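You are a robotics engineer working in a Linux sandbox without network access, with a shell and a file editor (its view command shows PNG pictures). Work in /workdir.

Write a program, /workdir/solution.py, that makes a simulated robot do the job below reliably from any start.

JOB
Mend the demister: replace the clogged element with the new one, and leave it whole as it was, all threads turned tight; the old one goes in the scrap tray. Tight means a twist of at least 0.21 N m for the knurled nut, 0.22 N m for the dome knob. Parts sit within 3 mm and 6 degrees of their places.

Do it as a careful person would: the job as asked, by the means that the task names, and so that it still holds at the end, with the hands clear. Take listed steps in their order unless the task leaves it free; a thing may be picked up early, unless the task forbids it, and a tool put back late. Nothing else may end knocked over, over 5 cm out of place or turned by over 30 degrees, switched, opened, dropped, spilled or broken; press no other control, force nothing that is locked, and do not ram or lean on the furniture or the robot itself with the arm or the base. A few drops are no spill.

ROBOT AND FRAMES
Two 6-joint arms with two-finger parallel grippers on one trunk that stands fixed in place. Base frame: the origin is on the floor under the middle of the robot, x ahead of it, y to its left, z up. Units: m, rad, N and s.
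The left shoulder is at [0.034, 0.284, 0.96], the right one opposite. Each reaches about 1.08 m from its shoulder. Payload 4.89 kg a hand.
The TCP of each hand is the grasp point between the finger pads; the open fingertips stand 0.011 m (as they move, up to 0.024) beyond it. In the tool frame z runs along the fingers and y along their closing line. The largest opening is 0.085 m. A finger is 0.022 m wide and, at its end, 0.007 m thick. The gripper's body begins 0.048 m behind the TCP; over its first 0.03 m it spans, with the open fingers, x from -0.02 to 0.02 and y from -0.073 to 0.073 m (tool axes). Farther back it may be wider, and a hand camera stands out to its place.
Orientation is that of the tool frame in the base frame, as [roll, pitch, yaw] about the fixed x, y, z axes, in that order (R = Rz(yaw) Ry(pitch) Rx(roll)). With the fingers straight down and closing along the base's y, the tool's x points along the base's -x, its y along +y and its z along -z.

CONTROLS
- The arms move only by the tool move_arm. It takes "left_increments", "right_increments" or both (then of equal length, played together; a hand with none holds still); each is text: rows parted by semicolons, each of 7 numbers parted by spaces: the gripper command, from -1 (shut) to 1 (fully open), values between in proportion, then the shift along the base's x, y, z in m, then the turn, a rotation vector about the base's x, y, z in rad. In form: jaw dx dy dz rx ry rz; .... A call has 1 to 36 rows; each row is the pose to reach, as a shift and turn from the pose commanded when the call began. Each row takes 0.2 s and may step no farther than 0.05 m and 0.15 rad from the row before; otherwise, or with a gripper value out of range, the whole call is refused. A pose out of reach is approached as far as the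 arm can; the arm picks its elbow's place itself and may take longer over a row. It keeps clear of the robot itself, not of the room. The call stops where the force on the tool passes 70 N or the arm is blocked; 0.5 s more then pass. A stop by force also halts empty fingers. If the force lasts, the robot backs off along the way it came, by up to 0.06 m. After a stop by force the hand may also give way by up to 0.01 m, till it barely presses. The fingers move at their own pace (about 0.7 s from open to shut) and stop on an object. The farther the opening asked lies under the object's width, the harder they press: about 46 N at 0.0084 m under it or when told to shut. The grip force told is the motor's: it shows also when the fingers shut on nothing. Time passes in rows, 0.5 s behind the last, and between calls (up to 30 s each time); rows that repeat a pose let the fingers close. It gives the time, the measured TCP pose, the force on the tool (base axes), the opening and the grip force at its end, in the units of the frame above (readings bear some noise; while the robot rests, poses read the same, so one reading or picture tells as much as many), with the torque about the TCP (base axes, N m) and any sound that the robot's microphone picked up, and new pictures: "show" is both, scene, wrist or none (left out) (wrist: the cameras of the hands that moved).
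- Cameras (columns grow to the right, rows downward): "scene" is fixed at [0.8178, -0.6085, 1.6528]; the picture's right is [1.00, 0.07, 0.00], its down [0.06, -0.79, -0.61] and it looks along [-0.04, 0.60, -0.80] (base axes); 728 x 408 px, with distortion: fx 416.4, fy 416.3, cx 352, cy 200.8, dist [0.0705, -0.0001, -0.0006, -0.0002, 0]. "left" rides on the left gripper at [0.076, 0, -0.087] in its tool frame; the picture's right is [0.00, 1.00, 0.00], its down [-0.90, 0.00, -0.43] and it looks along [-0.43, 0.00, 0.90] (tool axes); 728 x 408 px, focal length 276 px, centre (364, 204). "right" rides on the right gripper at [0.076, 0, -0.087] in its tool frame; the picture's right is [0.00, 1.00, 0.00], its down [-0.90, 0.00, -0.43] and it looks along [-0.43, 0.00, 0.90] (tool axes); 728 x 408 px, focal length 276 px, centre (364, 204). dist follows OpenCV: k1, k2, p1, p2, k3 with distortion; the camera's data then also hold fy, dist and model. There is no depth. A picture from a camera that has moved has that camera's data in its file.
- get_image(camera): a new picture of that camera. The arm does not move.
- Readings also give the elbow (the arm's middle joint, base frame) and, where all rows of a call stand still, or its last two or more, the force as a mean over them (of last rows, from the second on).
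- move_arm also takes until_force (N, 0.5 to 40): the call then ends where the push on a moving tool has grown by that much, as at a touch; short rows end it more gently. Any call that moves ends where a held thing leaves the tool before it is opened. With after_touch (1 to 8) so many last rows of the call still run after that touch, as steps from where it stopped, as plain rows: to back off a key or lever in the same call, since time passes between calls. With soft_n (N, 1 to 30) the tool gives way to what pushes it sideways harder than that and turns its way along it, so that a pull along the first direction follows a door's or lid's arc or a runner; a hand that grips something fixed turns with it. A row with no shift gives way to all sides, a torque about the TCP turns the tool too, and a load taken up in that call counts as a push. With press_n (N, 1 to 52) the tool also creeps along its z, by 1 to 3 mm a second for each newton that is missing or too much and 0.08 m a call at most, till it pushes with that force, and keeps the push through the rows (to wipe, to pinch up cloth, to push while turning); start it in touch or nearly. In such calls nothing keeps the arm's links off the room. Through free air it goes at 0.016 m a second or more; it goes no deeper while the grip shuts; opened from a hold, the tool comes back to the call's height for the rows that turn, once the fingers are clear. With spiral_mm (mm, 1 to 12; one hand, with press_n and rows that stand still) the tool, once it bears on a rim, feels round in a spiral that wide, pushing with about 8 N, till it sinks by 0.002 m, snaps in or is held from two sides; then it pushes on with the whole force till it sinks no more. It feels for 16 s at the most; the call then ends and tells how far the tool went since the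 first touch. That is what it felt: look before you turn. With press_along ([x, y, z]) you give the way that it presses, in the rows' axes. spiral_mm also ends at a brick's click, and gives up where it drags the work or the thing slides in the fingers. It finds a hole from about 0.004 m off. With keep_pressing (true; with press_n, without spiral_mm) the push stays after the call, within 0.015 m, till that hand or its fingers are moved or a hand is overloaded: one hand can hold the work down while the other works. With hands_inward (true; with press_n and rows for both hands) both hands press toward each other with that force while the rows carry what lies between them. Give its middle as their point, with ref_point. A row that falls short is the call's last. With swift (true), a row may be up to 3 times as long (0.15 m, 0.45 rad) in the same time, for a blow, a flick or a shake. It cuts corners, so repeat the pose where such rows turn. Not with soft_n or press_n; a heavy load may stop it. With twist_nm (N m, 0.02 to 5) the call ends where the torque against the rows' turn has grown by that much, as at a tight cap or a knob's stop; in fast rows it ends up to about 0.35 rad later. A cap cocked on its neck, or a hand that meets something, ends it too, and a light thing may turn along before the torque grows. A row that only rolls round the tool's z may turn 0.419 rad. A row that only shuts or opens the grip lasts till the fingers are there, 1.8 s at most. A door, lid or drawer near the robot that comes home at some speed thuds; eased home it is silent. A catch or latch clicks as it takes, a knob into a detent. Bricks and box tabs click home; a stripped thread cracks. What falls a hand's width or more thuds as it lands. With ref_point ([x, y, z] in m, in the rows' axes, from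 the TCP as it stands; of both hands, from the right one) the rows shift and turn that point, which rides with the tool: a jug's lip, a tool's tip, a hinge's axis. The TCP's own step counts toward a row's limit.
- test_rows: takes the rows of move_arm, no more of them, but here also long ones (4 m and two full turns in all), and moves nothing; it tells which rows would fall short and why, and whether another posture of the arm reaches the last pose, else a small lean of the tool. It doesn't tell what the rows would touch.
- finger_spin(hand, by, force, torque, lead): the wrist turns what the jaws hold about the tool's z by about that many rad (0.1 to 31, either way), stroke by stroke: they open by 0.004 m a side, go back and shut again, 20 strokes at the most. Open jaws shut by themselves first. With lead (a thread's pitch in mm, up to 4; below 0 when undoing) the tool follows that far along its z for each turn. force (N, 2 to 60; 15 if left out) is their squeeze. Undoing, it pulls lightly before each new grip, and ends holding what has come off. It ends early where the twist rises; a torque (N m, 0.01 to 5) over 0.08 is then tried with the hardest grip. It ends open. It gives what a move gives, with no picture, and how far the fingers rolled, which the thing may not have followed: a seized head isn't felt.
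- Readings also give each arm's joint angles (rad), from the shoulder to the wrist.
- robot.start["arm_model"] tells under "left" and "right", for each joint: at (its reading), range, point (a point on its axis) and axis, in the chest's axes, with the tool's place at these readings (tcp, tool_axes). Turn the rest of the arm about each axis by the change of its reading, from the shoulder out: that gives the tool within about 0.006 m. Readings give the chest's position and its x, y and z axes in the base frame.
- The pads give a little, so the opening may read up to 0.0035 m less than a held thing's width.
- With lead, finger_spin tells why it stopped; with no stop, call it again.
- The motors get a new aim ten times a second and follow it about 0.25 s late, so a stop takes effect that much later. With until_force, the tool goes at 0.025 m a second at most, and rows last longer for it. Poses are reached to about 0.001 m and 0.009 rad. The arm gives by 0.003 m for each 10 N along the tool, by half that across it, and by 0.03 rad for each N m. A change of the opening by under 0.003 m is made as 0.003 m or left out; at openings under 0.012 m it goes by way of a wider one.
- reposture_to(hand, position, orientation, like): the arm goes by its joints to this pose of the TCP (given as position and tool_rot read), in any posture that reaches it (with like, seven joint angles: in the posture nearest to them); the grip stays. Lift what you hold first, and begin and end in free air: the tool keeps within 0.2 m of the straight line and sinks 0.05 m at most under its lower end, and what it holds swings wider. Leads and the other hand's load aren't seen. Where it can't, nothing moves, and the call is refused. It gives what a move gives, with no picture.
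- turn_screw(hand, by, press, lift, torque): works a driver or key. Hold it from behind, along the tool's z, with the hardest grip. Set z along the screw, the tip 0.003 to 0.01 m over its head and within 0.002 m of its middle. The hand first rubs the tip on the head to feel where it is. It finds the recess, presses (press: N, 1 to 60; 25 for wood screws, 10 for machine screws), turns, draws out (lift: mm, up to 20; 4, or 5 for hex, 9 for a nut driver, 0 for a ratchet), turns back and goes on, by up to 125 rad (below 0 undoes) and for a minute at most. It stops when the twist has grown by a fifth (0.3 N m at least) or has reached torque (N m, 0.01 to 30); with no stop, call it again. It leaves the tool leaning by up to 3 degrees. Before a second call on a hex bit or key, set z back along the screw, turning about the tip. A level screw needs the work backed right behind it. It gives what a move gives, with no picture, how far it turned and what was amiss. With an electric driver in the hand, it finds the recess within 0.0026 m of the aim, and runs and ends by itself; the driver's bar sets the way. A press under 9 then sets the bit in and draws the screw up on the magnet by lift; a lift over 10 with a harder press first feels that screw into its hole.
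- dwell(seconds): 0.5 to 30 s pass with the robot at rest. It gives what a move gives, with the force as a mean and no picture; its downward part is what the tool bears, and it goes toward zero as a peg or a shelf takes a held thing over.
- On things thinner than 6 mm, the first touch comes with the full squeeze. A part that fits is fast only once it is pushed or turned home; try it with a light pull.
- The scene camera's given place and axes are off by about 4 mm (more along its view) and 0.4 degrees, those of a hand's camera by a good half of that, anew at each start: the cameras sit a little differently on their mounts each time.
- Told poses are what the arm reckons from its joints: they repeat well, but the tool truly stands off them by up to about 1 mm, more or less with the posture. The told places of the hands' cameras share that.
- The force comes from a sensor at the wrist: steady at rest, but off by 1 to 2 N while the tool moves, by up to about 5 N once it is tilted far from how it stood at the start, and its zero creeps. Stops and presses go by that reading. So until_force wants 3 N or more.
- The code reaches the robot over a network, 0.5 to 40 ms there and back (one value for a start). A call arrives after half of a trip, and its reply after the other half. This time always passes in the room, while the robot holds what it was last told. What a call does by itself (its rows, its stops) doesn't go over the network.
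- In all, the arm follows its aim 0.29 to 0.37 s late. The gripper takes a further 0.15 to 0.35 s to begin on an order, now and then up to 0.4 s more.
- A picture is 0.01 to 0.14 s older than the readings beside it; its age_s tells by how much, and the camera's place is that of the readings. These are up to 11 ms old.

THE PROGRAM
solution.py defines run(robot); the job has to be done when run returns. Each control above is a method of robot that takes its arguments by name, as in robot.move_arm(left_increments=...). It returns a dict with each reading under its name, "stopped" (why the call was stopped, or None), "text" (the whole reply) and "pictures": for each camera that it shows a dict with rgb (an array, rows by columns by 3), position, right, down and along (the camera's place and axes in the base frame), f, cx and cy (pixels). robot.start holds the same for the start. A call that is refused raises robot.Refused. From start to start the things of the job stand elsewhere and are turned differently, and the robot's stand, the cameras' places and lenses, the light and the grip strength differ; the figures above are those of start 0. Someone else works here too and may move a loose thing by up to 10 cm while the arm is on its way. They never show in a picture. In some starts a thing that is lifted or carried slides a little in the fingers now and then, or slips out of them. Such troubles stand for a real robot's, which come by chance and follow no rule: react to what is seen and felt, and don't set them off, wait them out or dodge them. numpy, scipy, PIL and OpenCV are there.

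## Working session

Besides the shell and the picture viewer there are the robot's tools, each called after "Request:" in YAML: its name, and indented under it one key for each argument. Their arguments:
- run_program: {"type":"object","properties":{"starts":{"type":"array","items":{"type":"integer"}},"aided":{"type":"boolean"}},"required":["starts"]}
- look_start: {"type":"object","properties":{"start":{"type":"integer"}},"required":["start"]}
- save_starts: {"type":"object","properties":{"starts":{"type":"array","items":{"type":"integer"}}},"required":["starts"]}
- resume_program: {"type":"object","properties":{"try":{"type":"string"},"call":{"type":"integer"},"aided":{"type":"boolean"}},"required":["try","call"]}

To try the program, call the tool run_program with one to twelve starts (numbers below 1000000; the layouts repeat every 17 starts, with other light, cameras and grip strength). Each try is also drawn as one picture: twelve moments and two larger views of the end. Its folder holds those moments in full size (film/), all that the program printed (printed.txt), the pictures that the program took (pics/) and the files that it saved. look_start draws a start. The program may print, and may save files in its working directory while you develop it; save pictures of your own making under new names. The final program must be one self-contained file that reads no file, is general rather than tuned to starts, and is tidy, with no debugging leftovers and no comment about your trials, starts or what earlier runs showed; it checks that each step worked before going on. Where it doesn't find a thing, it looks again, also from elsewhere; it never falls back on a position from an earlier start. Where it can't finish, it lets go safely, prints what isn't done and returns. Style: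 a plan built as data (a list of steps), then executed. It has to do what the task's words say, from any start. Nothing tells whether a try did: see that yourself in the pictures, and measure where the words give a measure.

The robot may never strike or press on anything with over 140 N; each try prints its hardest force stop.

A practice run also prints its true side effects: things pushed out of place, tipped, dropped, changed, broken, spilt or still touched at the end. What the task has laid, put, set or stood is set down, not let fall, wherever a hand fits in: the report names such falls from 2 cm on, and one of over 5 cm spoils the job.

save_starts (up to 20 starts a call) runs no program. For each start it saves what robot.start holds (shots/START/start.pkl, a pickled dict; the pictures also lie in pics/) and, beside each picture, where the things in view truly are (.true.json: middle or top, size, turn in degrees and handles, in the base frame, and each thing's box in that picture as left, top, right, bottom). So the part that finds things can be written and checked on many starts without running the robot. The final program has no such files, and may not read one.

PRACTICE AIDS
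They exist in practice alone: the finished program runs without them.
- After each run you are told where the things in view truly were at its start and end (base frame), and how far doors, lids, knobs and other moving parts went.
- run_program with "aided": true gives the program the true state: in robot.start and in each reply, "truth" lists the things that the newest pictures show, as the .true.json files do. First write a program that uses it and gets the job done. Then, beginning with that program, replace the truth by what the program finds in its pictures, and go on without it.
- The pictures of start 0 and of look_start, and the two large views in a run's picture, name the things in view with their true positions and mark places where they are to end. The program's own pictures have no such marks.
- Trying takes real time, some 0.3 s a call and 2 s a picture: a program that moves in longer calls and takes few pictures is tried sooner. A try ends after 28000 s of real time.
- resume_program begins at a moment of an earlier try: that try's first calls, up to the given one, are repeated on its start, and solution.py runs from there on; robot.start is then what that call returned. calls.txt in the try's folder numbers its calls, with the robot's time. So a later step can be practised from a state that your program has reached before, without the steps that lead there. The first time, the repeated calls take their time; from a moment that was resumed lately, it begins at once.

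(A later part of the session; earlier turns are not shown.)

```bash
cd /workdir && grep -n "==== STEP" runs/012_start45/log.txt runs/012_start38/log.txt runs/012_start36/log.txt | cut -c1-140; grep -il "crack" runs/012_*/log.txt; grep -ho "sound[^/]*" runs/012_*/log.txt | sort | uniq -c; awk '/==== STEP 11/,/==== STEP 12/' runs/012_start36/log.txt | cut -c1-260 | head -120
```

```text
runs/012_start45/log.txt:1:==== STEP 0 draw the left arm back call 0
runs/012_start45/log.txt:3:==== STEP 1 find the demister call 1
runs/012_start45/log.txt:10:==== STEP 2 measure the demister call 4
runs/012_start45/log.txt:23:==== STEP 3 find the new element and the tray call 15
runs/012_start45/log.txt:26:==== STEP 4 unscrew the dome knob call 15
runs/012_start45/log.txt:93:==== STEP 5 lift the dome off call 72
runs/012_start45/log.txt:119:==== STEP 6 unscrew the knurled nut call 88
runs/012_start45/log.txt:178:==== STEP 7 lift the clamp plate off call 137
runs/012_start45/log.txt:240:==== STEP 8 put the clogged element in the scrap tray call 153
runs/012_start45/log.txt:270:==== STEP 9 fit the new element call 172
runs/012_start45/log.txt:297:==== STEP 10 fit the clamp plate call 189
runs/012_start45/log.txt:360:==== STEP 11 screw the knurled nut tight call 206
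runs/012_start45/log.txt:1273:==== STEP 12 fit the dome call 1110
runs/012_start45/log.txt:1299:==== STEP 13 screw the dome knob tight call 1126
runs/012_start45/log.txt:1389:==== STEP 14 stand clear call 1207
runs/012_start38/log.txt:1:==== STEP 0 draw the left arm back call 0
runs/012_start38/log.txt:3:==== STEP 1 find the demister call 1
runs/012_start38/log.txt:10:==== STEP 2 measure the demister call 4
runs/012_start38/log.txt:23:==== STEP 3 find the new element and the tray call 15
runs/012_start38/log.txt:26:==== STEP 4 unscrew the dome knob call 15
runs/012_start38/log.txt:83:==== STEP 5 lift the dome off call 62
runs/012_start38/log.txt:109:==== STEP 6 unscrew the knurled nut call 78
runs/012_start38/log.txt:168:==== STEP 7 lift the clamp plate off call 127
runs/012_start38/log.txt:212:==== STEP 8 put the clogged element in the scrap tray call 143
runs/012_start38/log.txt:250:==== STEP 9 fit the new element call 168
runs/012_start38/log.txt:277:==== STEP 10 fit the clamp plate call 185
runs/012_start38/log.txt:353:==== STEP 11 screw the knurled nut tight call 202
runs/012_start38/log.txt:520:==== STEP 12 fit the dome call 360
runs/012_start38/log.txt:546:==== STEP 13 screw the dome knob tight call 376
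runs/012_start38/log.txt:637:==== STEP 14 stand clear call 458
runs/012_start36/log.txt:1:==== STEP 0 draw the left arm back call 0
runs/012_start36/log.txt:3:==== STEP 1 find the demister call 1
runs/012_start36/log.txt:10:==== STEP 2 measure the demister call 4
runs/012_start36/log.txt:23:==== STEP 3 find the new element and the tray call 15
runs/012_start36/log.txt:26:==== STEP 4 unscrew the dome knob call 15
runs/012_start36/log.txt:83:==== STEP 5 lift the dome off call 62
runs/012_start36/log.txt:109:==== STEP 6 unscrew the knurled nut call 78
runs/012_start36/log.txt:168:==== STEP 7 lift the clamp plate off call 127
runs/012_start36/log.txt:212:==== STEP 8 put the clogged element in the scrap tray call 143
runs/012_start36/log.txt:240:==== STEP 9 fit the new element call 160
runs/012_start36/log.txt:268:==== STEP 10 fit the clamp plate call 178
runs/012_start36/log.txt:295:==== STEP 11 screw the knurled nut tight call 195
runs/012_start36/log.txt:420:==== STEP 12 fit the dome call 311
runs/012_start36/log.txt:446:==== STEP 13 screw the dome knob tight call 327
runs/012_start36/log.txt:515:==== STEP 14 stand clear call 387
==== STEP 11 screw the knurled nut tight call 195
#196 t371 rt722 move<travel<reach_for<take  p[0.6282, -0.1096, 0.818] q6 2.91 F[-0.3, 0.5, 0.6] Tz 0.00 w 0.0451 
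#197 PIC right look<reach_for<take<transfer | 
       best_place [ 0.6283 -0.1095  0.7405] 0.88
       fit foot [ 0.6285 -0.1094  0.7405] axis [0. 0. 1.] support 0.98
#198 t374 rt727 feel<reach_for<take<transfer {'until_force': 5.0} p[0.6281, -0.1097, 0.7682] q6 2.91 F[-0.5, 0.3, 0.7] Tz 0.00 w 0.0451 
#199 PIC right look<reach_for<take<transfer | 
       best_place [ 0.6285 -0.1094  0.7405] 0.84
       fit foot [ 0.6282 -0.1095  0.7405] axis [0. 0. 1.] support 0.86
#200 t376 rt730 open<shut<grasp<take  p[0.628, -0.1096, 0.7682] q6 2.91 F[-0.6, 0.5, 0.8] Tz 0.00 w 0.0280 
#201 t378 rt735 move<take<transfer  p[0.6282, -0.1098, 0.9294] q6 2.91 F[-0.4, 0.3, -0.5] Tz -0.01 w 0.0280 
#202 PIC right look<check_hold<take<transfer | knurled nut [0.628, -0.11, 0.909] tilt 0 yaw 107.0
       fit foot [ 0.6275 -0.109   0.9004] axis [-0.0178 -0.0103  0.9998] support 0.96
#203 t383 rt748 move<travel<lower_on_stud<mount_part  p[0.6889, -0.0988, 0.9289] q6 0.31 F[-0.9, 0.5, -0.1] Tz -0.01 w 0.0280 
#204 t388 rt759 move<travel<lower_on_stud<mount_part  p[0.7515, -0.0882, 0.9291] q6 -2.41 F[-0.8, 0.4, -0.5] Tz -0.02 w 0.0280 
#205 t390 rt764 move<travel<lower_on_stud<mount_part  p[0.7629, -0.086, 0.9293] q6 -2.90 F[-0.9, 0.5, 0.1] Tz 0.00 w 0.0280 
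#206 t391 rt766 move<lower_on_stud<mount_part<transfer  p[0.7631, -0.0859, 0.9199] q6 -2.90 F[-0.9, 0.5, 0.6] Tz 0.01 w 0.0280 
#207 PIC right look<check_hold<lower_on_stud<mount_part | knurled nut [0.763, -0.086, 0.899] tilt 0 yaw 79.0
       fit foot [ 0.7626 -0.0852  0.8914] axis [-0.0248  0.0013  0.9997] support 0.96
#208 t392 rt769 move<lower_on_stud<mount_part<transfer  p[0.7634, -0.086, 0.9197] q6 -2.90 F[-0.7, 0.4, 0.1] Tz -0.01 w 0.0280 
#209 t396 rt776 feel<lower_on_stud<mount_part<transfer {'until_force': 4.0} p[0.7645, -0.0851, 0.8615] q6 -2.90 F[-1.3, 0.7, 1.3] Tz -0.01 w 0.0280 stopped in row 11 (right hand): the force on the tool changed by as much as was asked; the commanded pose now li
#210 t400 rt789 roll<start_thread<mount_part<transfer {'press_n': 5, 'twist_nm': 0.15} p[0.7643, -0.0852, 0.8597] q6 2.90 F[2.3, 3.2, 3.8] Tz 0.04 w 0.0280 
#211 t402 rt792 start_thread<mount_part<transfer  p[0.7643, -0.0852, 0.8597] q6 2.90 F[1.0, 3.9, -3.4] Tz 0.03 w 0.0280 
#212 t403 rt795 open<regrip<run_down<mount_part  p[0.7644, -0.0851, 0.8597] q6 2.90 F[-0.4, 0.5, 0.6] Tz 0.00 w 0.0392 
#213 t404 rt796 move<regrip<run_down<mount_part  p[0.7633, -0.084, 0.8551] q6 2.90 F[-0.6, 0.2, 0.7] Tz 0.01 w 0.0392 
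#214 t408 rt801 roll<regrip<run_down<mount_part  p[0.7635, -0.0841, 0.8548] q6 -2.90 F[-0.9, 0.7, 0.3] Tz -0.01 w 0.0392 
#215 t409 rt803 open<shut<grasp<regrip  p[0.7635, -0.0849, 0.8554] q6 -2.90 F[-0.7, -2.2, 0.7] Tz 0.00 w 0.0280 
#216 t414 rt814 roll<run_down<mount_part<transfer {'twist_nm': 0.1} p[0.7635, -0.0851, 0.8541] q6 2.90 F[-1.3, -2.6, 0.9] Tz 0.03 w 0.0280 
#217 t415 rt816 open<regrip<run_down<mount_part  p[0.7637, -0.0842, 0.854] q6 2.90 F[-0.9, 0.5, 0.2] Tz 0.00 w 0.0388 
#218 t416 rt817 move<regrip<run_down<mount_part  p[0.7627, -0.0851, 0.8573] q6 2.90 F[-0.6, 0.2, 0.4] Tz 0.00 w 0.0388 
#219 t420 rt821 roll<regrip<run_down<mount_part  p[0.7629, -0.0851, 0.8573] q6 -2.90 F[-0.6, 0.2, 0.2] Tz 0.01 w 0.0388 
#220 t422 rt824 open<shut<grasp<regrip  p[0.7629, -0.0849, 0.8574] q6 -2.90 F[-1.0, 0.8, 0.3] Tz -0.02 w 0.0283 
#221 t426 rt835 roll<run_down<mount_part<transfer {'twist_nm': 0.1} p[0.7633, -0.0853, 0.8564] q6 2.90 F[-1.8, -2.3, 0.5] Tz 0.02 w 0.0280 
#222 t427 rt837 open<regrip<run_down<mount_part  p[0.7633, -0.0849, 0.8564] q6 2.90 F[-0.8, 0.3, 0.0] Tz 0.00 w 0.0392 
#223 t428 rt838 move<regrip<run_down<mount_part  p[0.7633, -0.0849, 0.8565] q6 2.90 F[-0.8, 0.4, 0.2] Tz -0.01 w 0.0392 
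#224 t432 rt843 roll<regrip<run_down<mount_part  p[0.7634, -0.0849, 0.8565] q6 -2.90 F[-0.9, 0.5, -0.1] Tz -0.01 w 0.0392 
#225 t433 rt845 open<shut<grasp<regrip  p[0.7634, -0.0849, 0.8566] q6 -2.90 F[-0.8, 0.5, 0.2] Tz -0.01 w 0.0283 
#226 t438 rt857 roll<run_down<mount_part<transfer {'twist_nm': 0.1} p[0.7634, -0.0853, 0.8556] q6 2.90 F[2.3, -1.9, 0.4] Tz 0.03 w 0.0283 
#227 t439 rt859 open<regrip<run_down<mount_part  p[0.7626, -0.0852, 0.8554] q6 2.90 F[-0.2, 0.6, 0.2] Tz -0.01 w 0.0392 
#228 t440 rt860 move<regrip<run_down<mount_part  p[0.7627, -0.0853, 0.8553] q6 2.90 F[-0.3, 0.5, -0.1] Tz -0.01 w 0.0392 
#229 t444 rt865 roll<regrip<run_down<mount_part  p[0.7635, -0.0849, 0.8554] q6 -2.90 F[-0.7, 0.6, 0.3] Tz 0.00 w 0.0392 
#230 t446 rt868 open<shut<grasp<regrip  p[0.7635, -0.085, 0.8555] q6 -2.90 F[-0.7, 0.3, 0.1] Tz -0.01 w 0.0283 
#231 t449 rt878 roll<run_down<mount_part<transfer {'twist_nm': 0.1} p[0.7634, -0.0853, 0.8545] q6 2.90 F[1.3, -1.7, 0.3] Tz 0.01 w 0.0280 
#232 t451 rt881 open<regrip<run_down<mount_part  p[0.7634, -0.0852, 0.8545] q6 2.90 F[-0.8, 0.3, 0.3] Tz -0.01 w 0.0392 
#233 t452 rt882 move<regrip<run_down<mount_part  p[0.7634, -0.0853, 0.8545] q6 2.90 F[-0.9, 0.4, 0.4] Tz 0.00 w 0.0392 
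#234 t455 rt886 roll<regrip<run_down<mount_part  p[0.7627, -0.0845, 0.8545] q6 -2.90 F[-0.8, 0.3, 0.3] Tz 0.00 w 0.0392 
#235 t457 rt889 open<shut<grasp<regrip  p[0.7634, -0.0848, 0.8547] q6 -2.90 F[0.4, -2.0, 0.3] Tz -0.04 w 0.0283 
#236 t461 rt900 roll<run_down<mount_part<transfer {'twist_nm': 0.1} p[0.7634, -0.0853, 0.8536] q6 2.90 F[1.9, -1.8, 0.6] Tz 0.02 w 0.0283 
#237 t462 rt902 open<regrip<run_down<mount_part  p[0.7626, -0.085, 0.8535] q6 2.90 F[-0.5, 0.4, 0.4] Tz -0.01 w 0.0392 
#238 t463 rt904 move<regrip<run_down<mount_part  p[0.7626, -0.085, 0.8535] q6 2.90 F[-0.4, 0.3, 0.4] Tz 0.00 w 0.0392 
#239 t467 rt908 roll<regrip<run_down<mount_part  p[0.7632, -0.0846, 0.8535] q6 -2.90 F[-1.1, 0.5, 0.1] Tz 0.01 w 0.0392 
#240 t468 rt911 open<shut<grasp<regrip  p[0.7632, -0.0849, 0.8536] q6 -2.90 F[-0.8, -1.2, 0.4] Tz -0.02 w 0.0283 
#241 t473 rt927 roll<run_down<mount_part<transfer {'twist_nm': 0.1} p[0.764, -0.0849, 0.853] q6 0.19 F[-0.7, 1.4, 0.5] Tz -0.08 w 0.0280 stopped in row 20 (right hand): the torque grew by the amount asked; the commanded pose is now the measured one
#242 t474 rt931 roll<tighten<run_down<mount_part  p[0.764, -0.0849, 0.853] q6 0.24 F[-1.0, 0.3, 0.2] Tz 0.06 w 0.0280 
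#243 t476 rt934 roll<tighten<run_down<mount_part  p[0.764, -0.0849, 0.853] q6 0.31 F[-0.7, -0.4, 0.3] Tz 0.08 w 0.0280 
#244 t477 rt938 roll<tighten<run_down<mount_part  p[0.7641, -0.0849, 0.853] q6 0.38 F[-1.1, 1.0, 0.5] Tz 0.13 w 0.0280 
#245 t478 rt941 roll<tighten<run_down<mount_part  p[0.7641, -0.0849, 0.853] q6 0.45 F[-1.4, -0.6, 0.8] Tz 0.26 w 0.0280 
#246 t480 rt944 roll<tighten<run_down<mount_part  p[0.7641, -0.085, 0.853] q6 0.52 F[-2.0, -0.1, 1.2] Tz 0.27 w 0.0280 
#247 t481 rt948 roll<tighten<run_down<mount_part  p[0.7641, -0.085, 0.853] q6 0.58 F[-0.6, 0.3, 0.0] Tz 0.35 w 0.0280 
#248 t482 rt950 twist<tighten<run_down<mount_part {'seconds': 0.5} p[0.7641, -0.085, 0.853] q6 0.59 F[-1.2, 0.6, 0.1] Tz 0.23 w 0.0280 
#249 t483 rt953 twist<tighten<run_down<mount_part {'seconds': 0.5} p[0.7641, -0.085, 0.8529] q6 0.59 F[0.3, 0.5, -0.1] Tz 0.17 w 0.0280 
#250 t484 rt956 twist<tighten<run_down<mount_part {'seconds': 0.5} p[0.7641, -0.085, 0.8529] q6 0.59 F[-1.1, 0.9, -0.2] Tz 0.14 w 0.0280 
#251 t485 rt959 roll<tighten<run_down<mount_part  p[0.7641, -0.085, 0.8529] q6 0.65 F[0.5, 0.9, 0.4] Tz 0.49 w 0.0283 
#252 t486 rt962 twist<tighten<run_down<mount_part {'seconds': 0.5} p[0.7641, -0.085, 0.8529] q6 0.65 F[-1.5, -0.3, 1.2] Tz 0.23 w 0.0283 
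#253 t487 rt964 twist<tighten<run_down<mount_part {'seconds': 0.5} p[0.7641, -0.085, 0.8529] q6 0.65 F[-0.7, 0.8, 0.2] Tz 0.24 w 0.0283 
#254 t488 rt967 twist<tighten<run_down<mount_part {'seconds': 0.5} p[0.764, -0.085, 0.8529] q6 0.66 F[-0.8, -0.1, 0.4] Tz 0.19 w 0.0283 
#255 t490 rt970 roll<tighten<run_down<mount_part  p[0.764, -0.085, 0.8529] q6 0.72 F[-1.5, 0.0, 0.8] Tz 0.43 w 0.0283 
#256 t491 rt972 twist<tighten<run_down<mount_part {'seconds': 0.5} p[0.764, -0.085, 0.8529] q6 0.73 F[-0.2, 0.9, 0.0] Tz 0.26 w 0.0283 
#257 t492 rt975 twist<tighten<run_down<mount_part {'seconds': 0.5} p[0.764, -0.085, 0.8528] q6 0.73 F[-1.3, 0.4, 0.4] Tz 0.19 w 0.0283 
#258 t493 rt977 twist<tighten<run_down<mount_part {'seconds': 0.5} p[0.764, -0.085, 0.8528] q6 0.73 F[-3.1, -0.2, 1.4] Tz 0.12 w 0.0283 
#259 t494 rt980 roll<tighten<run_down<mount_part  p[0.764, -0.085, 0.8528] q6 0.79 F[-2.0, 0.0, 1.1] Tz 0.31 w 0.0287 
#260 t495 rt983 twist<tighten<run_down<mount_part {'seconds': 0.5} p[0.764, -0.085, 0.8528] q6 0.80 F[-2.1, -0.2, 1.2] Tz 0.15 w 0.0287 
#261 t496 rt986 twist<tighten<run_down<mount_part {'seconds': 0.5} p[0.764, -0.085, 0.8527] q6 0.80 F[-1.7, 0.0, 0.6] Tz 0.12 w 0.0287 
#262 t497 rt988 twist<tighten<run_down<mount_part {'seconds': 0.5} p[0.764, -0.085, 0.8527] q6 0.80 F[-2.5, -0.1, 1.3] Tz 0.10 w 0.0287 
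#263 t498 rt991 roll<tighten<run_down<mount_part  p[0.764, -0.0851, 0.8526] q6 0.86 F[-0.1, 0.6, 0.3] Tz 0.34 w 0.0287 
#264 t499 rt994 twist<tighten<run_down<mount_part {'seconds': 0.5} p[0.764, -0.0851, 0.8526] q6 0.87 F[-0.2, 1.1, 0.0] Tz 0.22 w 0.0287 
#265 t500 rt996 twist<tighten<run_down<mount_part {'seconds': 0.5} p[0.764, -0.0851, 0.8526] q6 0.87 F[-0.8, 1.0, 0.4] Tz 0.14 w 0.0287 
#266 t501 rt998 twist<tighten<run_down<mount_part {'seconds': 0.5} p[0.764, -0.0851, 0.8526] q6 0.87 F[-2.3, 0.1, 1.0] Tz 0.05 w 0.0287 
#267 t504 rt1003 roll<tighten<run_down<mount_part  p[0.7639, -0.0851, 0.8527] q6 0.94 F[-0.8, 0.7, -0.1] Tz 0.05 w 0.0287 
#268 t505 rt1006 roll<tighten<run_down<mount_part  p[0.764, -0.0852, 0.8528] q6 1.01 F[-1.8, 0.0, 0.2] Tz 0.15 w 0.0287 
#269 t506 rt1010 roll<tighten<run_down<mount_part  p[0.764, -0.0852, 0.8529] q6 1.08 F[-1.5, 0.5, 0.3] Tz 0.07 w 0.0283 
#270 t508 rt1013 roll<tighten<run_down<mount_part  p[0.764, -0.0853, 0.853] q6 1.15 F[-1.6, 0.2, 0.2] Tz 0.10 w 0.0280 
#271 t509 rt1016 roll<tighten<run_down<mount_part  p[0.764, -0.0853, 0.8531] q6 1.21 F[-1.6, 0.5, 0.1] Tz 0.32 w 0.0280 
#272 t510 rt1019 twist<tighten<run_down<mount_part {'seconds': 0.5} p[0.764, -0.0853, 0.8532] q6 1.22 F[-1.6, 0.4, 0.3] Tz 0.20 w 0.0280 
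#273 t511 rt1022 twist<tighten<run_down<mount_part {'seconds': 0.5} p[0.764, -0.0853, 0.8532] q6 1.22 F[-1.4, 0.5, -0.1] Tz 0.18 w 0.0280 
#274 t512 rt1024 twist<tighten<run_down<mount_part {'seconds': 0.5} p[0.764, -0.0853, 0.8533] q6 1.22 F[0.3, 0.7, 0.2] Tz 0.17 w 0.0280 
#275 t513 rt1028 roll<tighten<run_down<mount_part  p[0.7639, -0.0851, 0.8534] q6 1.28 F[-3.6, -2.2, 0.7] Tz 0.46 w 0.0283 
#276 t514 rt1030 twist<tighten<run_down<mount_part {'seconds': 0.5} p[0.7639, -0.0851, 0.8534] q6 1.29 F[-2.4, -2.4, 0.4] Tz 0.23 w 0.0283 
#277 t515 rt1033 twist<tighten<run_down<mount_part {'seconds': 0.5} p[0.7639, -0.0851, 0.8535] q6 1.29 F[-0.8, -1.7, 0.2] Tz 0.21 w 0.0283 
#278 t516 rt1035 twist<tighten<run_down<mount_part {'seconds': 0.5} p[0.7639, -0.0851, 0.8535] q6 1.29 F[-3.4, -2.4, 0.4] Tz 0.19 w 0.0283 
#279 t518 rt1038 roll<tighten<run_down<mount_part  p[0.764, -0.085, 0.8536] q6 1.35 F[-2.3, 0.6, 0.0] Tz 0.30 w 0.0287 
#280 t519 rt1040 twist<tighten<run_down<mount_part {'seconds': 0.5} p[0.764, -0.085, 0.8536] q6 1.35 F[-1.1, 1.4, 0.1] Tz 0.18 w 0.0287 
#281 t520 rt1043 twist<tighten<run_down<mount_part {'seconds': 0.5} p[0.764, -0.0851, 0.8537] q6 1.35 F[-2.8, 1.1, 0.1] Tz 0.16 w 0.0287 
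#282 t521 rt1046 twist<tighten<run_down<mount_part {'seconds': 0.5} p[0.764, -0.0851, 0.8537] q6 1.35 F[-3.4, 0.8, 0.1] Tz 0.11 w 0.0287 
#283 t523 rt1052 roll<tighten<run_down<mount_part  p[0.7641, -0.0852, 0.8537] q6 1.43 F[-2.8, -0.7, 1.8] Tz 0.17 w 0.0287 
#284 t524 rt1054 open<regrip<run_down<mount_part  p[0.764, -0.0844, 0.853] q6 1.43 F[-1.2, 0.4, 0.2] Tz 0.00 w 0.0388 
#285 t525 rt1055 move<regrip<run_down<mount_part  p[0.7631, -0.0843, 0.8534] q6 1.42 F[-1.1, 0.4, 0.2] Tz -0.01 w 0.0388 
#286 t528 rt1059 roll<regrip<run_down<mount_part  p[0.7631, -0.0844, 0.8539] q6 -2.91 F[-1.1, 0.7, 0.6] Tz 0.00 w 0.0388 
#287 t530 rt1062 open<shut<grasp<regrip  p[0.7631, -0.0849, 0.8538] q6 -2.90 F[-1.1, -0.8, 0.3] Tz 0.15 w 0.0283 
#288 t530 rt1064 roll<run_down<mount_part<transfer {'twist_nm': 0.1} p[0.763, -0.0849, 0.8538] q6 -2.89 F[-0.6, 0.1, 0.3] Tz -0.06 w 0.0283 stopped in row 1 (right hand): the torque grew by the amount asked; the commanded pose is now the measured one
#289 t532 rt1067 roll<tighten<run_down<mount_part  p[0.7629, -0.0849, 0.8538] q6 -2.84 F[-1.5, 0.8, 0.1] Tz 0.32 w 0.0287 
#290 t533 rt1070 twist<tighten<run_down<mount_part {'seconds': 0.5} p[0.7629, -0.0849, 0.8537] q6 -2.84 F[-1.1, 1.5, 0.4] Tz 0.24 w 0.0287 
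#291 t534 rt1072 twist<tighten<run_down<mount_part {'seconds': 0.5} p[0.7629, -0.0849, 0.8537] q6 -2.84 F[-1.2, 0.8, 0.3] Tz 0.15 w 0.0287 
#292 t535 rt1075 twist<tighten<run_down<mount_part {'seconds': 0.5} p[0.7629, -0.0849, 0.8537] q6 -2.84 F[-1.7, 0.4, 0.5] Tz 0.09 w 0.0287 
#293 t536 rt1078 roll<tighten<run_down<mount_part  p[0.7629, -0.0848, 0.8536] q6 -2.77 F[-0.6, 1.5, 0.4] Tz 0.35 w 0.0287 
#294 t537 rt1081 twist<tighten<run_down<mount_part {'seconds': 0.5} p[0.7629, -0.0848, 0.8536] q6 -2.77 F[-0.6, 1.3, 0.4] Tz 0.16 w 0.0287 
#295 t538 rt1084 twist<tighten<run_down<mount_part {'seconds': 0.5} p[0.7629, -0.0848, 0.8536] q6 -2.77 F[-1.3, 0.5, 0.4] Tz 0.10 w 0.0287 
#296 t539 rt1087 twist<tighten<run_down<mount_part {'seconds': 0.5} p[0.7629, -0.0848, 0.8535] q6 -2.77 F[-2.0, 0.5, 0.6] Tz 0.03 w 0.0287 
#297 t540 rt1090 roll<tighten<run_down<mount_part  p[0.7629, -0.0848, 0.8535] q6 -2.70 F[-1.2, 0.7, 0.3] Tz 0.27 w 0.0287 
#298 t542 rt1094 roll<tighten<run_down<mount_part  p[0.7629, -0.0847, 0.8535] q6 -2.63 F[-1.2, 0.3, 0.6] Tz 0.12 w 0.0287 
#299 t543 rt1097 roll<tighten<run_down<mount_part  p[0.7629, -0.0847, 0.8535] q6 -2.56 F[-1.3, 0.5, 0.7] Tz 0.05 w 0.0283 
#300 t544 rt1100 roll<tighten<run_down<mount_part  p[0.7629, -0.0846, 0.8534] q6 -2.48 F[-0.2, 1.3, 0.3] Tz 0.13 w 0.0280 
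#301 t546 rt1103 roll<tighten<run_down<mount_part  p[0.7629, -0.0845, 0.8534] q6 -2.42 F[-2.3, 0.2, 1.4] Tz 0.32 w 0.0280 
#302 t546 rt1106 twist<tighten<run_down<mount_part {'seconds': 0.5} p[0.7629, -0.0845, 0.8534] q6 -2.42 F[-0.4, 1.2, 0.2] Tz 0.30 w 0.0280 
#303 t548 rt1108 twist<tighten<run_down<mount_part {'seconds': 0.5} p[0.7629, -0.0845, 0.8534] q6 -2.42 F[-2.1, 0.3, 0.3] Tz 0.18 w 0.0280 
#304 t549 rt1110 twist<tighten<run_down<mount_part {'seconds': 0.5} p[0.7629, -0.0845, 0.8534] q6 -2.42 F[-2.5, -0.1, 1.4] Tz 0.07 w 0.0280 
#305 t550 rt1114 roll<tighten<run_down<mount_part  p[0.7629, -0.0844, 0.8534] q6 -2.36 F[0.1, 0.7, 0.5] Tz 0.53 w 0.0283 
#306 t551 rt1116 twist<tighten<run_down<mount_part {'seconds': 0.5} p[0.7629, -0.0844, 0.8533] q6 -2.35 F[0.6, 1.3, 0.5] Tz 0.40 w 0.0283 
#307 t552 rt1118 twist<tighten<run_down<mount_part {'seconds': 0.5} p[0.7629, -0.0844, 0.8533] q6 -2.35 F[-0.8, 1.0, 0.5] Tz 0.26 w 0.0283 
#308 t553 rt1121 twist<tighten<run_down<mount_part {'seconds': 0.5} p[0.7629, -0.0844, 0.8533] q6 -2.35 F[-1.9, 0.6, 0.4] Tz 0.23 w 0.0283 
```

```bash
cd /workdir && awk '/==== STEP 13/,/==== STEP 14/' runs/012_start36/log.txt | cut -c1-200 | tail -28; echo; awk '/==== STEP 13/,/==== STEP 14/' runs/012_start45/log.txt | cut -c1-200 | tail -42; cat dev/base.py | head -70; cat dev/e7.py; grep -l finger_spin runs/*/calls.txt; tail -5 runs/010_start2/calls.txt | cut -c1-200
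```

```text
#363 t657 rt1302 move<regrip<run_down<mount_part  p[0.7628, -0.0845, 0.8966] q6 2.90 F[-1.0, 0.3, 0.1] Tz -0.02 w 0.0465 
#364 t661 rt1305 roll<regrip<run_down<mount_part  p[0.7625, -0.0844, 0.8961] q6 -2.90 F[-1.2, 0.7, 0.3] Tz 0.00 w 0.0465 
#365 t662 rt1309 open<shut<grasp<regrip  p[0.7625, -0.085, 0.8963] q6 -2.90 F[-1.8, -1.9, 1.5] Tz 0.00 w 0.0357 
#366 t667 rt1327 roll<run_down<mount_part<transfer {'twist_nm': 0.1} p[0.7625, -0.0855, 0.8956] q6 2.90 F[-2.7, -2.1, 1.0] Tz 0.02 w 0.0357 
#367 t668 rt1329 open<regrip<run_down<mount_part  p[0.7627, -0.0845, 0.8954] q6 2.90 F[-0.9, 0.5, 0.6] Tz -0.01 w 0.0458 
#368 t669 rt1330 move<regrip<run_down<mount_part  p[0.7627, -0.0845, 0.8954] q6 2.89 F[-0.9, 0.6, 0.2] Tz -0.02 w 0.0458 
#369 t673 rt1334 roll<regrip<run_down<mount_part  p[0.7626, -0.0845, 0.8957] q6 -2.90 F[-0.9, 0.9, 0.5] Tz -0.01 w 0.0458 
#370 t674 rt1337 open<shut<grasp<regrip  p[0.7627, -0.0849, 0.8959] q6 -2.90 F[-1.1, -1.3, 1.2] Tz -0.02 w 0.0353 
#371 t680 rt1357 roll<run_down<mount_part<transfer {'twist_nm': 0.1} p[0.7647, -0.0846, 0.8954] q6 -0.01 F[-1.7, 0.9, 0.7] Tz -0.12 w 0.0353 stopped in row 19 (right hand): the torque grew by the amou
#372 t682 rt1361 roll<tighten<run_down<mount_part  p[0.7647, -0.0846, 0.8954] q6 0.04 F[-0.9, 0.9, 0.5] Tz 0.09 w 0.0353 
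#373 t683 rt1364 roll<tighten<run_down<mount_part  p[0.7647, -0.0847, 0.8954] q6 0.11 F[-0.2, 1.5, 0.1] Tz 0.17 w 0.0353 
#374 t684 rt1367 roll<tighten<run_down<mount_part  p[0.7647, -0.0848, 0.8954] q6 0.18 F[0.0, 1.7, 0.3] Tz 0.25 w 0.0353 
#375 t686 rt1370 roll<tighten<run_down<mount_part  p[0.7648, -0.0848, 0.8953] q6 0.25 F[-2.7, -2.0, 2.0] Tz 0.16 w 0.0353 
#376 t687 rt1373 roll<tighten<run_down<mount_part  p[0.7647, -0.085, 0.8954] q6 0.31 F[-1.0, -1.4, 1.1] Tz 0.24 w 0.0353 
#377 t688 rt1376 roll<tighten<run_down<mount_part  p[0.7648, -0.085, 0.8953] q6 0.38 F[0.8, 2.1, 0.6] Tz 0.40 w 0.0353 
#378 t689 rt1378 twist<tighten<run_down<mount_part {'seconds': 0.5} p[0.7648, -0.085, 0.8953] q6 0.39 F[0.8, 2.5, 0.0] Tz 0.35 w 0.0353 
#379 t690 rt1380 twist<tighten<run_down<mount_part {'seconds': 0.5} p[0.7647, -0.085, 0.8953] q6 0.39 F[0.5, 2.6, 0.2] Tz 0.27 w 0.0353 
#380 t691 rt1382 twist<tighten<run_down<mount_part {'seconds': 0.5} p[0.7647, -0.085, 0.8953] q6 0.39 F[-2.5, 0.2, 0.6] Tz 0.15 w 0.0353 
#381 t692 rt1385 roll<tighten<run_down<mount_part  p[0.7647, -0.0851, 0.8952] q6 0.45 F[0.6, 2.0, 0.6] Tz 0.50 w 0.0353 
#382 t694 rt1387 twist<tighten<run_down<mount_part {'seconds': 0.5} p[0.7647, -0.0851, 0.8952] q6 0.46 F[0.6, 1.8, 0.5] Tz 0.39 w 0.0353 
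#383 t694 rt1389 twist<tighten<run_down<mount_part {'seconds': 0.5} p[0.7647, -0.0851, 0.8952] q6 0.46 F[-1.0, 1.2, 0.2] Tz 0.29 w 0.0353 
#384 t696 rt1392 twist<tighten<run_down<mount_part {'seconds': 0.5} p[0.7647, -0.0851, 0.8951] q6 0.46 F[-0.8, 1.7, 0.5] Tz 0.29 w 0.0353 
#385 t697 rt1394 open<release<mount_part<transfer  p[0.7647, -0.0849, 0.8952] q6 0.46 F[-1.4, 1.0, 0.2] Tz -0.02 w 0.0522 
#386 t698 rt1396 move<release<mount_part<transfer  p[0.7651, -0.085, 0.9457] q6 0.46 F[-1.7, 0.5, -0.1] Tz -0.03 w 0.0522 
#387 PIC right look<release<mount_part<transfer | dome knob [0.764, -0.085, 0.878] tilt 0 yaw 97.0
       best_place [ 0.7629 -0.0845  0.8685] 0.79
       fit foot [ 0.7628 -0.0845  0.8685] axis [0. 0. 1.] support 0.93
==== STEP 14 stand clear call 387

#1169 t1693 rt3467 open<shut<grasp<regrip  p[0.7626, -0.2262, 0.8948] q6 -2.90 F[-0.4, -3.1, 0.9] Tz -0.02 w 0.0357 
#1170 t1699 rt3486 roll<run_down<mount_part<transfer {'twist_nm': 0.1} p[0.7637, -0.2267, 0.8941] q6 0.68 F[0.6, -0.2, 0.5] Tz -0.11 w 0.0357 stopped in row 24 (right hand): the torque grew by the amo
#1171 t1700 rt3489 roll<tighten<run_down<mount_part  p[0.7637, -0.2267, 0.8941] q6 0.73 F[-0.5, -0.3, 0.0] Tz 0.11 w 0.0357 
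#1172 t1701 rt3493 roll<tighten<run_down<mount_part  p[0.7636, -0.2268, 0.8941] q6 0.79 F[0.6, -0.2, 0.1] Tz 0.12 w 0.0357 
#1173 t1703 rt3496 roll<tighten<run_down<mount_part  p[0.7636, -0.2268, 0.8941] q6 0.86 F[-0.8, -1.4, 0.8] Tz 0.21 w 0.0357 
#1174 t1704 rt3499 roll<tighten<run_down<mount_part  p[0.7636, -0.2268, 0.8941] q6 0.93 F[-0.6, -0.2, 0.7] Tz 0.21 w 0.0357 
#1175 t1705 rt3502 roll<tighten<run_down<mount_part  p[0.7636, -0.2268, 0.8941] q6 1.00 F[-0.3, -0.5, 0.3] Tz 0.26 w 0.0357 
#1176 t1707 rt3505 roll<tighten<run_down<mount_part  p[0.7636, -0.2269, 0.8937] q6 1.07 F[1.2, -0.1, 0.1] Tz 0.30 w 0.0351 
#1177 t1708 rt3508 twist<tighten<run_down<mount_part {'seconds': 0.5} p[0.7636, -0.2269, 0.8937] q6 1.08 F[0.0, -0.4, 0.1] Tz 0.08 w 0.0351 
#1178 t1709 rt3510 twist<tighten<run_down<mount_part {'seconds': 0.5} p[0.7636, -0.2269, 0.8937] q6 1.08 F[1.5, -0.6, -0.2] Tz 0.08 w 0.0351 
#1179 t1710 rt3512 twist<tighten<run_down<mount_part {'seconds': 0.5} p[0.7636, -0.2269, 0.8937] q6 1.08 F[2.2, 0.1, 0.1] Tz 0.05 w 0.0351 
#1180 t1711 rt3516 roll<tighten<run_down<mount_part  p[0.7635, -0.2269, 0.8936] q6 1.14 F[1.2, -0.1, -0.1] Tz 0.31 w 0.0351 
#1181 t1712 rt3518 twist<tighten<run_down<mount_part {'seconds': 0.5} p[0.7635, -0.2268, 0.8936] q6 1.15 F[-1.0, 0.4, -0.1] Tz 0.06 w 0.0351 
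#1182 t1713 rt3521 twist<tighten<run_down<mount_part {'seconds': 0.5} p[0.7634, -0.2268, 0.8935] q6 1.15 F[0.8, -0.5, 0.3] Tz -0.03 w 0.0351 
#1183 t1714 rt3523 twist<tighten<run_down<mount_part {'seconds': 0.5} p[0.7634, -0.2267, 0.8934] q6 1.15 F[-1.1, 0.0, 0.1] Tz -0.04 w 0.0351 
#1184 t1716 rt3526 roll<tighten<run_down<mount_part  p[0.7634, -0.2267, 0.8933] q6 1.21 F[-2.8, -0.8, 0.9] Tz 0.32 w 0.0348 
#1185 t1717 rt3529 twist<tighten<run_down<mount_part {'seconds': 0.5} p[0.7634, -0.2267, 0.8933] q6 1.22 F[-0.6, -0.6, 0.4] Tz 0.03 w 0.0348 
#1186 t1718 rt3531 twist<tighten<run_down<mount_part {'seconds': 0.5} p[0.7634, -0.2267, 0.8932] q6 1.22 F[2.3, 0.4, 0.4] Tz 0.03 w 0.0348 
#1187 t1719 rt3534 twist<tighten<run_down<mount_part {'seconds': 0.5} p[0.7634, -0.2267, 0.8931] q6 1.22 F[3.8, 1.1, -0.6] Tz 0.04 w 0.0348 
#1188 t1721 rt3538 roll<tighten<run_down<mount_part  p[0.7634, -0.2269, 0.8931] q6 1.28 F[-3.1, -1.0, -0.5] Tz 0.34 w 0.0348 
#1189 t1722 rt3540 twist<tighten<run_down<mount_part {'seconds': 0.5} p[0.7634, -0.2269, 0.8931] q6 1.29 F[3.2, -0.3, 0.2] Tz 0.29 w 0.0348 
#1190 t1723 rt3542 twist<tighten<run_down<mount_part {'seconds': 0.5} p[0.7634, -0.2269, 0.8931] q6 1.29 F[-3.5, -0.5, 0.1] Tz 0.08 w 0.0348 
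#1191 t1724 rt3545 twist<tighten<run_down<mount_part {'seconds': 0.5} p[0.7634, -0.2269, 0.8931] q6 1.29 F[-1.6, -0.9, -0.6] Tz -0.01 w 0.0348 
#1192 t1726 rt3550 roll<tighten<run_down<mount_part  p[0.7633, -0.2268, 0.8931] q6 1.36 F[3.6, 0.2, -6.3] Tz 0.23 w 0.0348 
#1193 t1728 rt3554 roll<tighten<run_down<mount_part  p[0.7632, -0.2268, 0.8931] q6 1.42 F[1.9, 0.5, -6.3] Tz 0.40 w 0.0348 
#1194 t1728 rt3557 twist<tighten<run_down<mount_part {'seconds': 0.5} p[0.7632, -0.2268, 0.8931] q6 1.42 F[1.5, -0.3, -7.1] Tz 0.29 w 0.0348 
#1195 t1730 rt3559 twist<tighten<run_down<mount_part {'seconds': 0.5} p[0.7632, -0.2268, 0.8931] q6 1.42 F[-4.8, -0.1, -3.1] Tz 0.24 w 0.0348 
#1196 t1731 rt3562 twist<tighten<run_down<mount_part {'seconds': 0.5} p[0.7632, -0.2268, 0.8931] q6 1.43 F[1.9, 0.1, -6.4] Tz 0.19 w 0.0348 
#1197 t1732 rt3565 roll<tighten<run_down<mount_part  p[0.7632, -0.2269, 0.8931] q6 1.49 F[2.3, -0.7, -8.3] Tz 0.56 w 0.0351 
#1198 t1733 rt3568 twist<tighten<run_down<mount_part {'seconds': 0.5} p[0.7632, -0.2269, 0.8931] q6 1.49 F[-4.6, -0.6, -2.6] Tz 0.37 w 0.0351 
#1199 t1734 rt3570 twist<tighten<run_down<mount_part {'seconds': 0.5} p[0.7632, -0.2269, 0.8932] q6 1.50 F[3.0, -0.5, -8.0] Tz 0.24 w 0.0351 
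#1200 t1735 rt3573 twist<tighten<run_down<mount_part {'seconds': 0.5} p[0.7632, -0.2269, 0.8932] q6 1.50 F[-3.6, -0.6, -4.0] Tz 0.12 w 0.0351 
#1201 t1736 rt3576 roll<tighten<run_down<mount_part  p[0.7632, -0.2269, 0.8931] q6 1.55 F[-1.6, -2.6, -6.7] Tz 0.51 w 0.0351 
#1202 t1737 rt3578 twist<tighten<run_down<mount_part {'seconds': 0.5} p[0.7631, -0.2269, 0.8931] q6 1.56 F[0.5, -2.7, -5.9] Tz 0.39 w 0.0351 
#1203 t1738 rt3581 twist<tighten<run_down<mount_part {'seconds': 0.5} p[0.7632, -0.2269, 0.8931] q6 1.56 F[-2.1, -3.0, -6.6] Tz 0.23 w 0.0351 
#1204 t1740 rt3583 twist<tighten<run_down<mount_part {'seconds': 0.5} p[0.7631, -0.2268, 0.8931] q6 1.57 F[0.8, -3.0, -6.4] Tz 0.31 w 0.0351 
#1205 t1742 rt3587 open<release<mount_part<transfer  p[0.7627, -0.2272, 0.892] q6 1.57 F[-0.5, -0.2, 0.2] Tz 0.01 w 0.0519 
#1206 t1744 rt3588 move<release<mount_part<transfer  p[0.7632, -0.2263, 0.9441] q6 1.57 F[-0.2, -0.6, -0.1] Tz -0.01 w 0.0519 
#1207 PIC right look<release<mount_part<transfer | dome knob [0.764, -0.226, 0.878] tilt 0 yaw -6.0
       best_place [ 0.7624 -0.2252  0.8672] 0.83
       fit foot [ 0.7624 -0.2251  0.8672] axis [0. 0. 1.] support 0.94
==== STEP 14 stand clear call 1207
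import numpy as np, cv2, pickle, json, time
from scipy.spatial.transform import Rotation as Rot
np.set_printoptions(precision=4, suppress=True, linewidth=200)
DOWN = np.diag([-1.0, 1.0, -1.0])
def Rz(a): return Rot.from_euler('z', a).as_matrix()
def tool(yaw=0.0, lean=0.0):
    return Rz(yaw) @ Rot.from_euler('y', -lean).as_matrix() @ DOWN
class H:
    def __init__(s, robot, side='right', jaw=1.0):
        s.r=robot; s.side=side; s.last=robot.start; s.jaw=jaw; s.n=0; s.sync(); s.t0=time.time()
    def sync(s): s.cp=s.p; s.cR=s.R
    @property
    def p(s): return np.array(s.last[s.side+'_position'])
    @property
    def R(s): return Rot.from_euler('xyz', s.last[s.side+'_tool_rot']).as_matrix()
    @property
    def w(s): return s.last[s.side+'_gripper_width']
    @property
    def F(s): return np.array(s.last[s.side+'_wrist_force'])
    @property
    def T(s): return np.array(s.last[s.side+'_torque'])
    @property
    def q6(s): return s.last[s.side+'_joint angles'][6]
    def note(s, tag):
        l=s.last; k=s.side
        print(tag, 'rt %.0f'%(time.time()-s.t0),'t',l['time_s'], 'p',l[k+'_position'],'err',(s.p-s.cp)*1000, 'rpy',l[k+'_tool_rot'],'q6',s.q6, 'F',l[k+'_wrist_force'], 'T',l[k+'_torque'], 'w',l[k+'_gripper_width'], 'g',l[k+'_finger_force'], flush=True)
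        extra=[x for x in l['text'].split('\n') if not x.startswith(('left_','right_','time_s','chest','right joints'))]
        if extra: print('      TEXT', extra)
    def rows(s, rows, **kw):
        txt='; '.join(' '.join('%.5f'%v for v in r) for r in rows)
        s.last=s.r.move_arm(**{s.side+'_increments':txt}, **kw)
        if s.last['stopped'] or 'press_n' in kw or 'soft_n' in kw: s.sync()
        else:
            s.cp=s.cp+rows[-1][1:4]; s.cR=Rot.from_rotvec(rows[-1][4:7]).as_matrix()@s.cR
        return s.last
    def go(s, p=None, R=None, jaw=None, step=0.04, hold=0, **kw):
        if jaw is not None: s.jaw=jaw
        d=np.zeros(3) if p is None else np.asarray(p,float)-s.cp
        rv=np.zeros(3) if R is None else Rot.from_matrix(R@s.cR.T).as_rotvec()
        n=max(1,int(np.ceil(max(np.linalg.norm(d)/step, np.linalg.norm(rv)/0.13))))
        n=min(n,36-hold)
        rows=[[s.jaw,*(d*i/n),*(rv*i/n)] for i in range(1,n+1)]
        rows+= [rows[-1]]*hold
        return s.rows(rows, **kw)
    def roll(s, a, dz=0.0, rate=0.4, hold=0, **kw):
        n=int(np.ceil(abs(a)/rate)); ax=s.cR[:,2]
        rows=[[s.jaw,*(ax*dz*i/n),*(ax*a*i/n)] for i in range(1,n+1)]
        rows+= [rows[-1]]*hold
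        return s.rows(rows, **kw)
    def grip(s, width):
        s.jaw=float(np.clip(width/0.085*2-1,-1,1))
        return s.rows([[s.jaw,0,0,0,0,0,0]])
    def pic(s, name, cam=None):
        cam=cam or s.side
        r=s.r.get_image(camera=cam)
        r['p']=s.p; r['R']=s.R; r['w']=s.w
        pickle.dump(r, open(name+'.pkl','wb'))
        return r
    def truth(s, r=None):
        r=r or s.last
        return {t['name']:t for t in r.get('truth',[])}
    def spin(s, **kw):
        s.last=s.r.finger_spin(hand=s.side, **kw); s.sync(); return s.last
    def dwell(s,t=0.5):
        s.last=s.r.dwell(seconds=t); return s.last
def show(h,name,what=(),cam=None):
    r=h.pic(name,cam)
    for n,t in h.truth(r).items():
        if n in what: print('    ',n,t.get('centre'),t.get('yaw'),t.get('tilt'),t.get('foot_top_z'))
def run(robot):
    h=H(robot,jaw=-1.0)
    D=np.array([0.7640,-0.0850]); d=D-[0.06,-0.42]; phi=np.arctan2(d[1],d[0]); u=d/np.linalg.norm(d)
    T=h.truth(h.pic('s0','scene'))
    def spiral(mm=4,n=8):
        h.rows([[h.jaw,0,0,0,0,0,0]]*2,press_n=n,spiral_mm=mm,press_along=[0,0,-1]); h.note('spiral')
    def rundown(name,wopen,pitch,z):
        for i in range(9):
            h.grip(wopen)
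            h.go([*D,z],tool(phi+0.18-h.q6))
            h.roll(-2.9-h.q6); h.grip(0); h.note('gripped')
            q=h.q6
            h.roll(5.8,dz=pitch*5.8/6.283,rate=0.4 if i<4 else 0.15*1.1,twist_nm=0.1); h.note('stroke'); show(h,'t',[name])
            z-=pitch*(h.q6-q)/6.283
            if h.last['stopped']: break
        h.dwell(); h.note('rest')
        for i in range(12):
            if h.q6>2.8: break
            h.roll(0.05,hold=2); h.note('more')
            if abs(h.T[2])>0.42: break
        h.grip(wopen); h.note('open'); show(h,'t',[name])
    rundown('knurled nut',0.038,0.00125,0.8596)
    h.go([*D,0.93]); h.roll(-h.q6)
    P=np.array(T['filter dome']['centre'][:2])
    h.go([*P,0.93],jaw=0.4); h.go([*P,0.87],hold=1); show(h,'d0',['filter dome']); h.go([*P,0.846],step=0.01,hold=1); h.grip(0); h.note('grip')
    h.go([*P,1.0]); show(h,'d1',['filter dome'])
    h.go([*D,1.0],hold=1); h.go([D[0]+0.002,D[1],0.90],step=0.02,hold=1); show(h,'d2',['filter dome'])
    h.go([D[0]+0.002,D[1],0.87],step=0.005,until_force=4); h.note('touch'); show(h,'d3',['filter dome'])
    if h.p[2]>0.876: spiral(4); show(h,'d4',['filter dome'])
    h.grip(0.055); show(h,'d5',['filter dome']); h.go([*D,0.93])
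    N=np.array(T['dome knob']['centre'][:2])
    h.go([*N,0.93],tool(phi),jaw=0.3); h.go([*N,0.80],hold=1); show(h,'n0',['dome knob']); h.go([*N,0.7678],step=0.01,hold=1); h.grip(0); h.note('grip')
    h.go([*N,0.93]); show(h,'n1',['dome knob'])
    h.go([*D,0.92],hold=1); h.roll(-2.7,hold=1); show(h,'n2',['dome knob'])
    h.go([*D,0.89],step=0.004,until_force=4); h.note('touch'); show(h,'n3',['dome knob'])
    for i in range(3):
        h.roll(1.8,rate=0.3,press_n=5); h.note('turn'); show(h,'n4%d'%i,['dome knob'])
    z=h.p[2]; h.go([*h.cp[:2],z+0.002],hold=3); h.note('pull'); h.go([*h.cp[:2],z])
    rundown('dome knob',0.046,0.001,z)
    h.go([*D,0.96],hold=1); show(h,'end',['dome knob','filter dome'])
runs/002_start2/calls.txt
runs/003_start2/calls.txt
runs/004_start2/calls.txt
runs/005_start2/calls.txt
runs/007_start2/calls.txt
runs/008_start2/calls.txt
runs/009_start2/calls.txt
runs/010_start2/calls.txt
runs/011_start2/calls.txt
208 515.9 s get_image
209 517.8 s move_arm
210 517.8 s get_image
211 519.3 s move_arm
212 520.2 s move_arm
```

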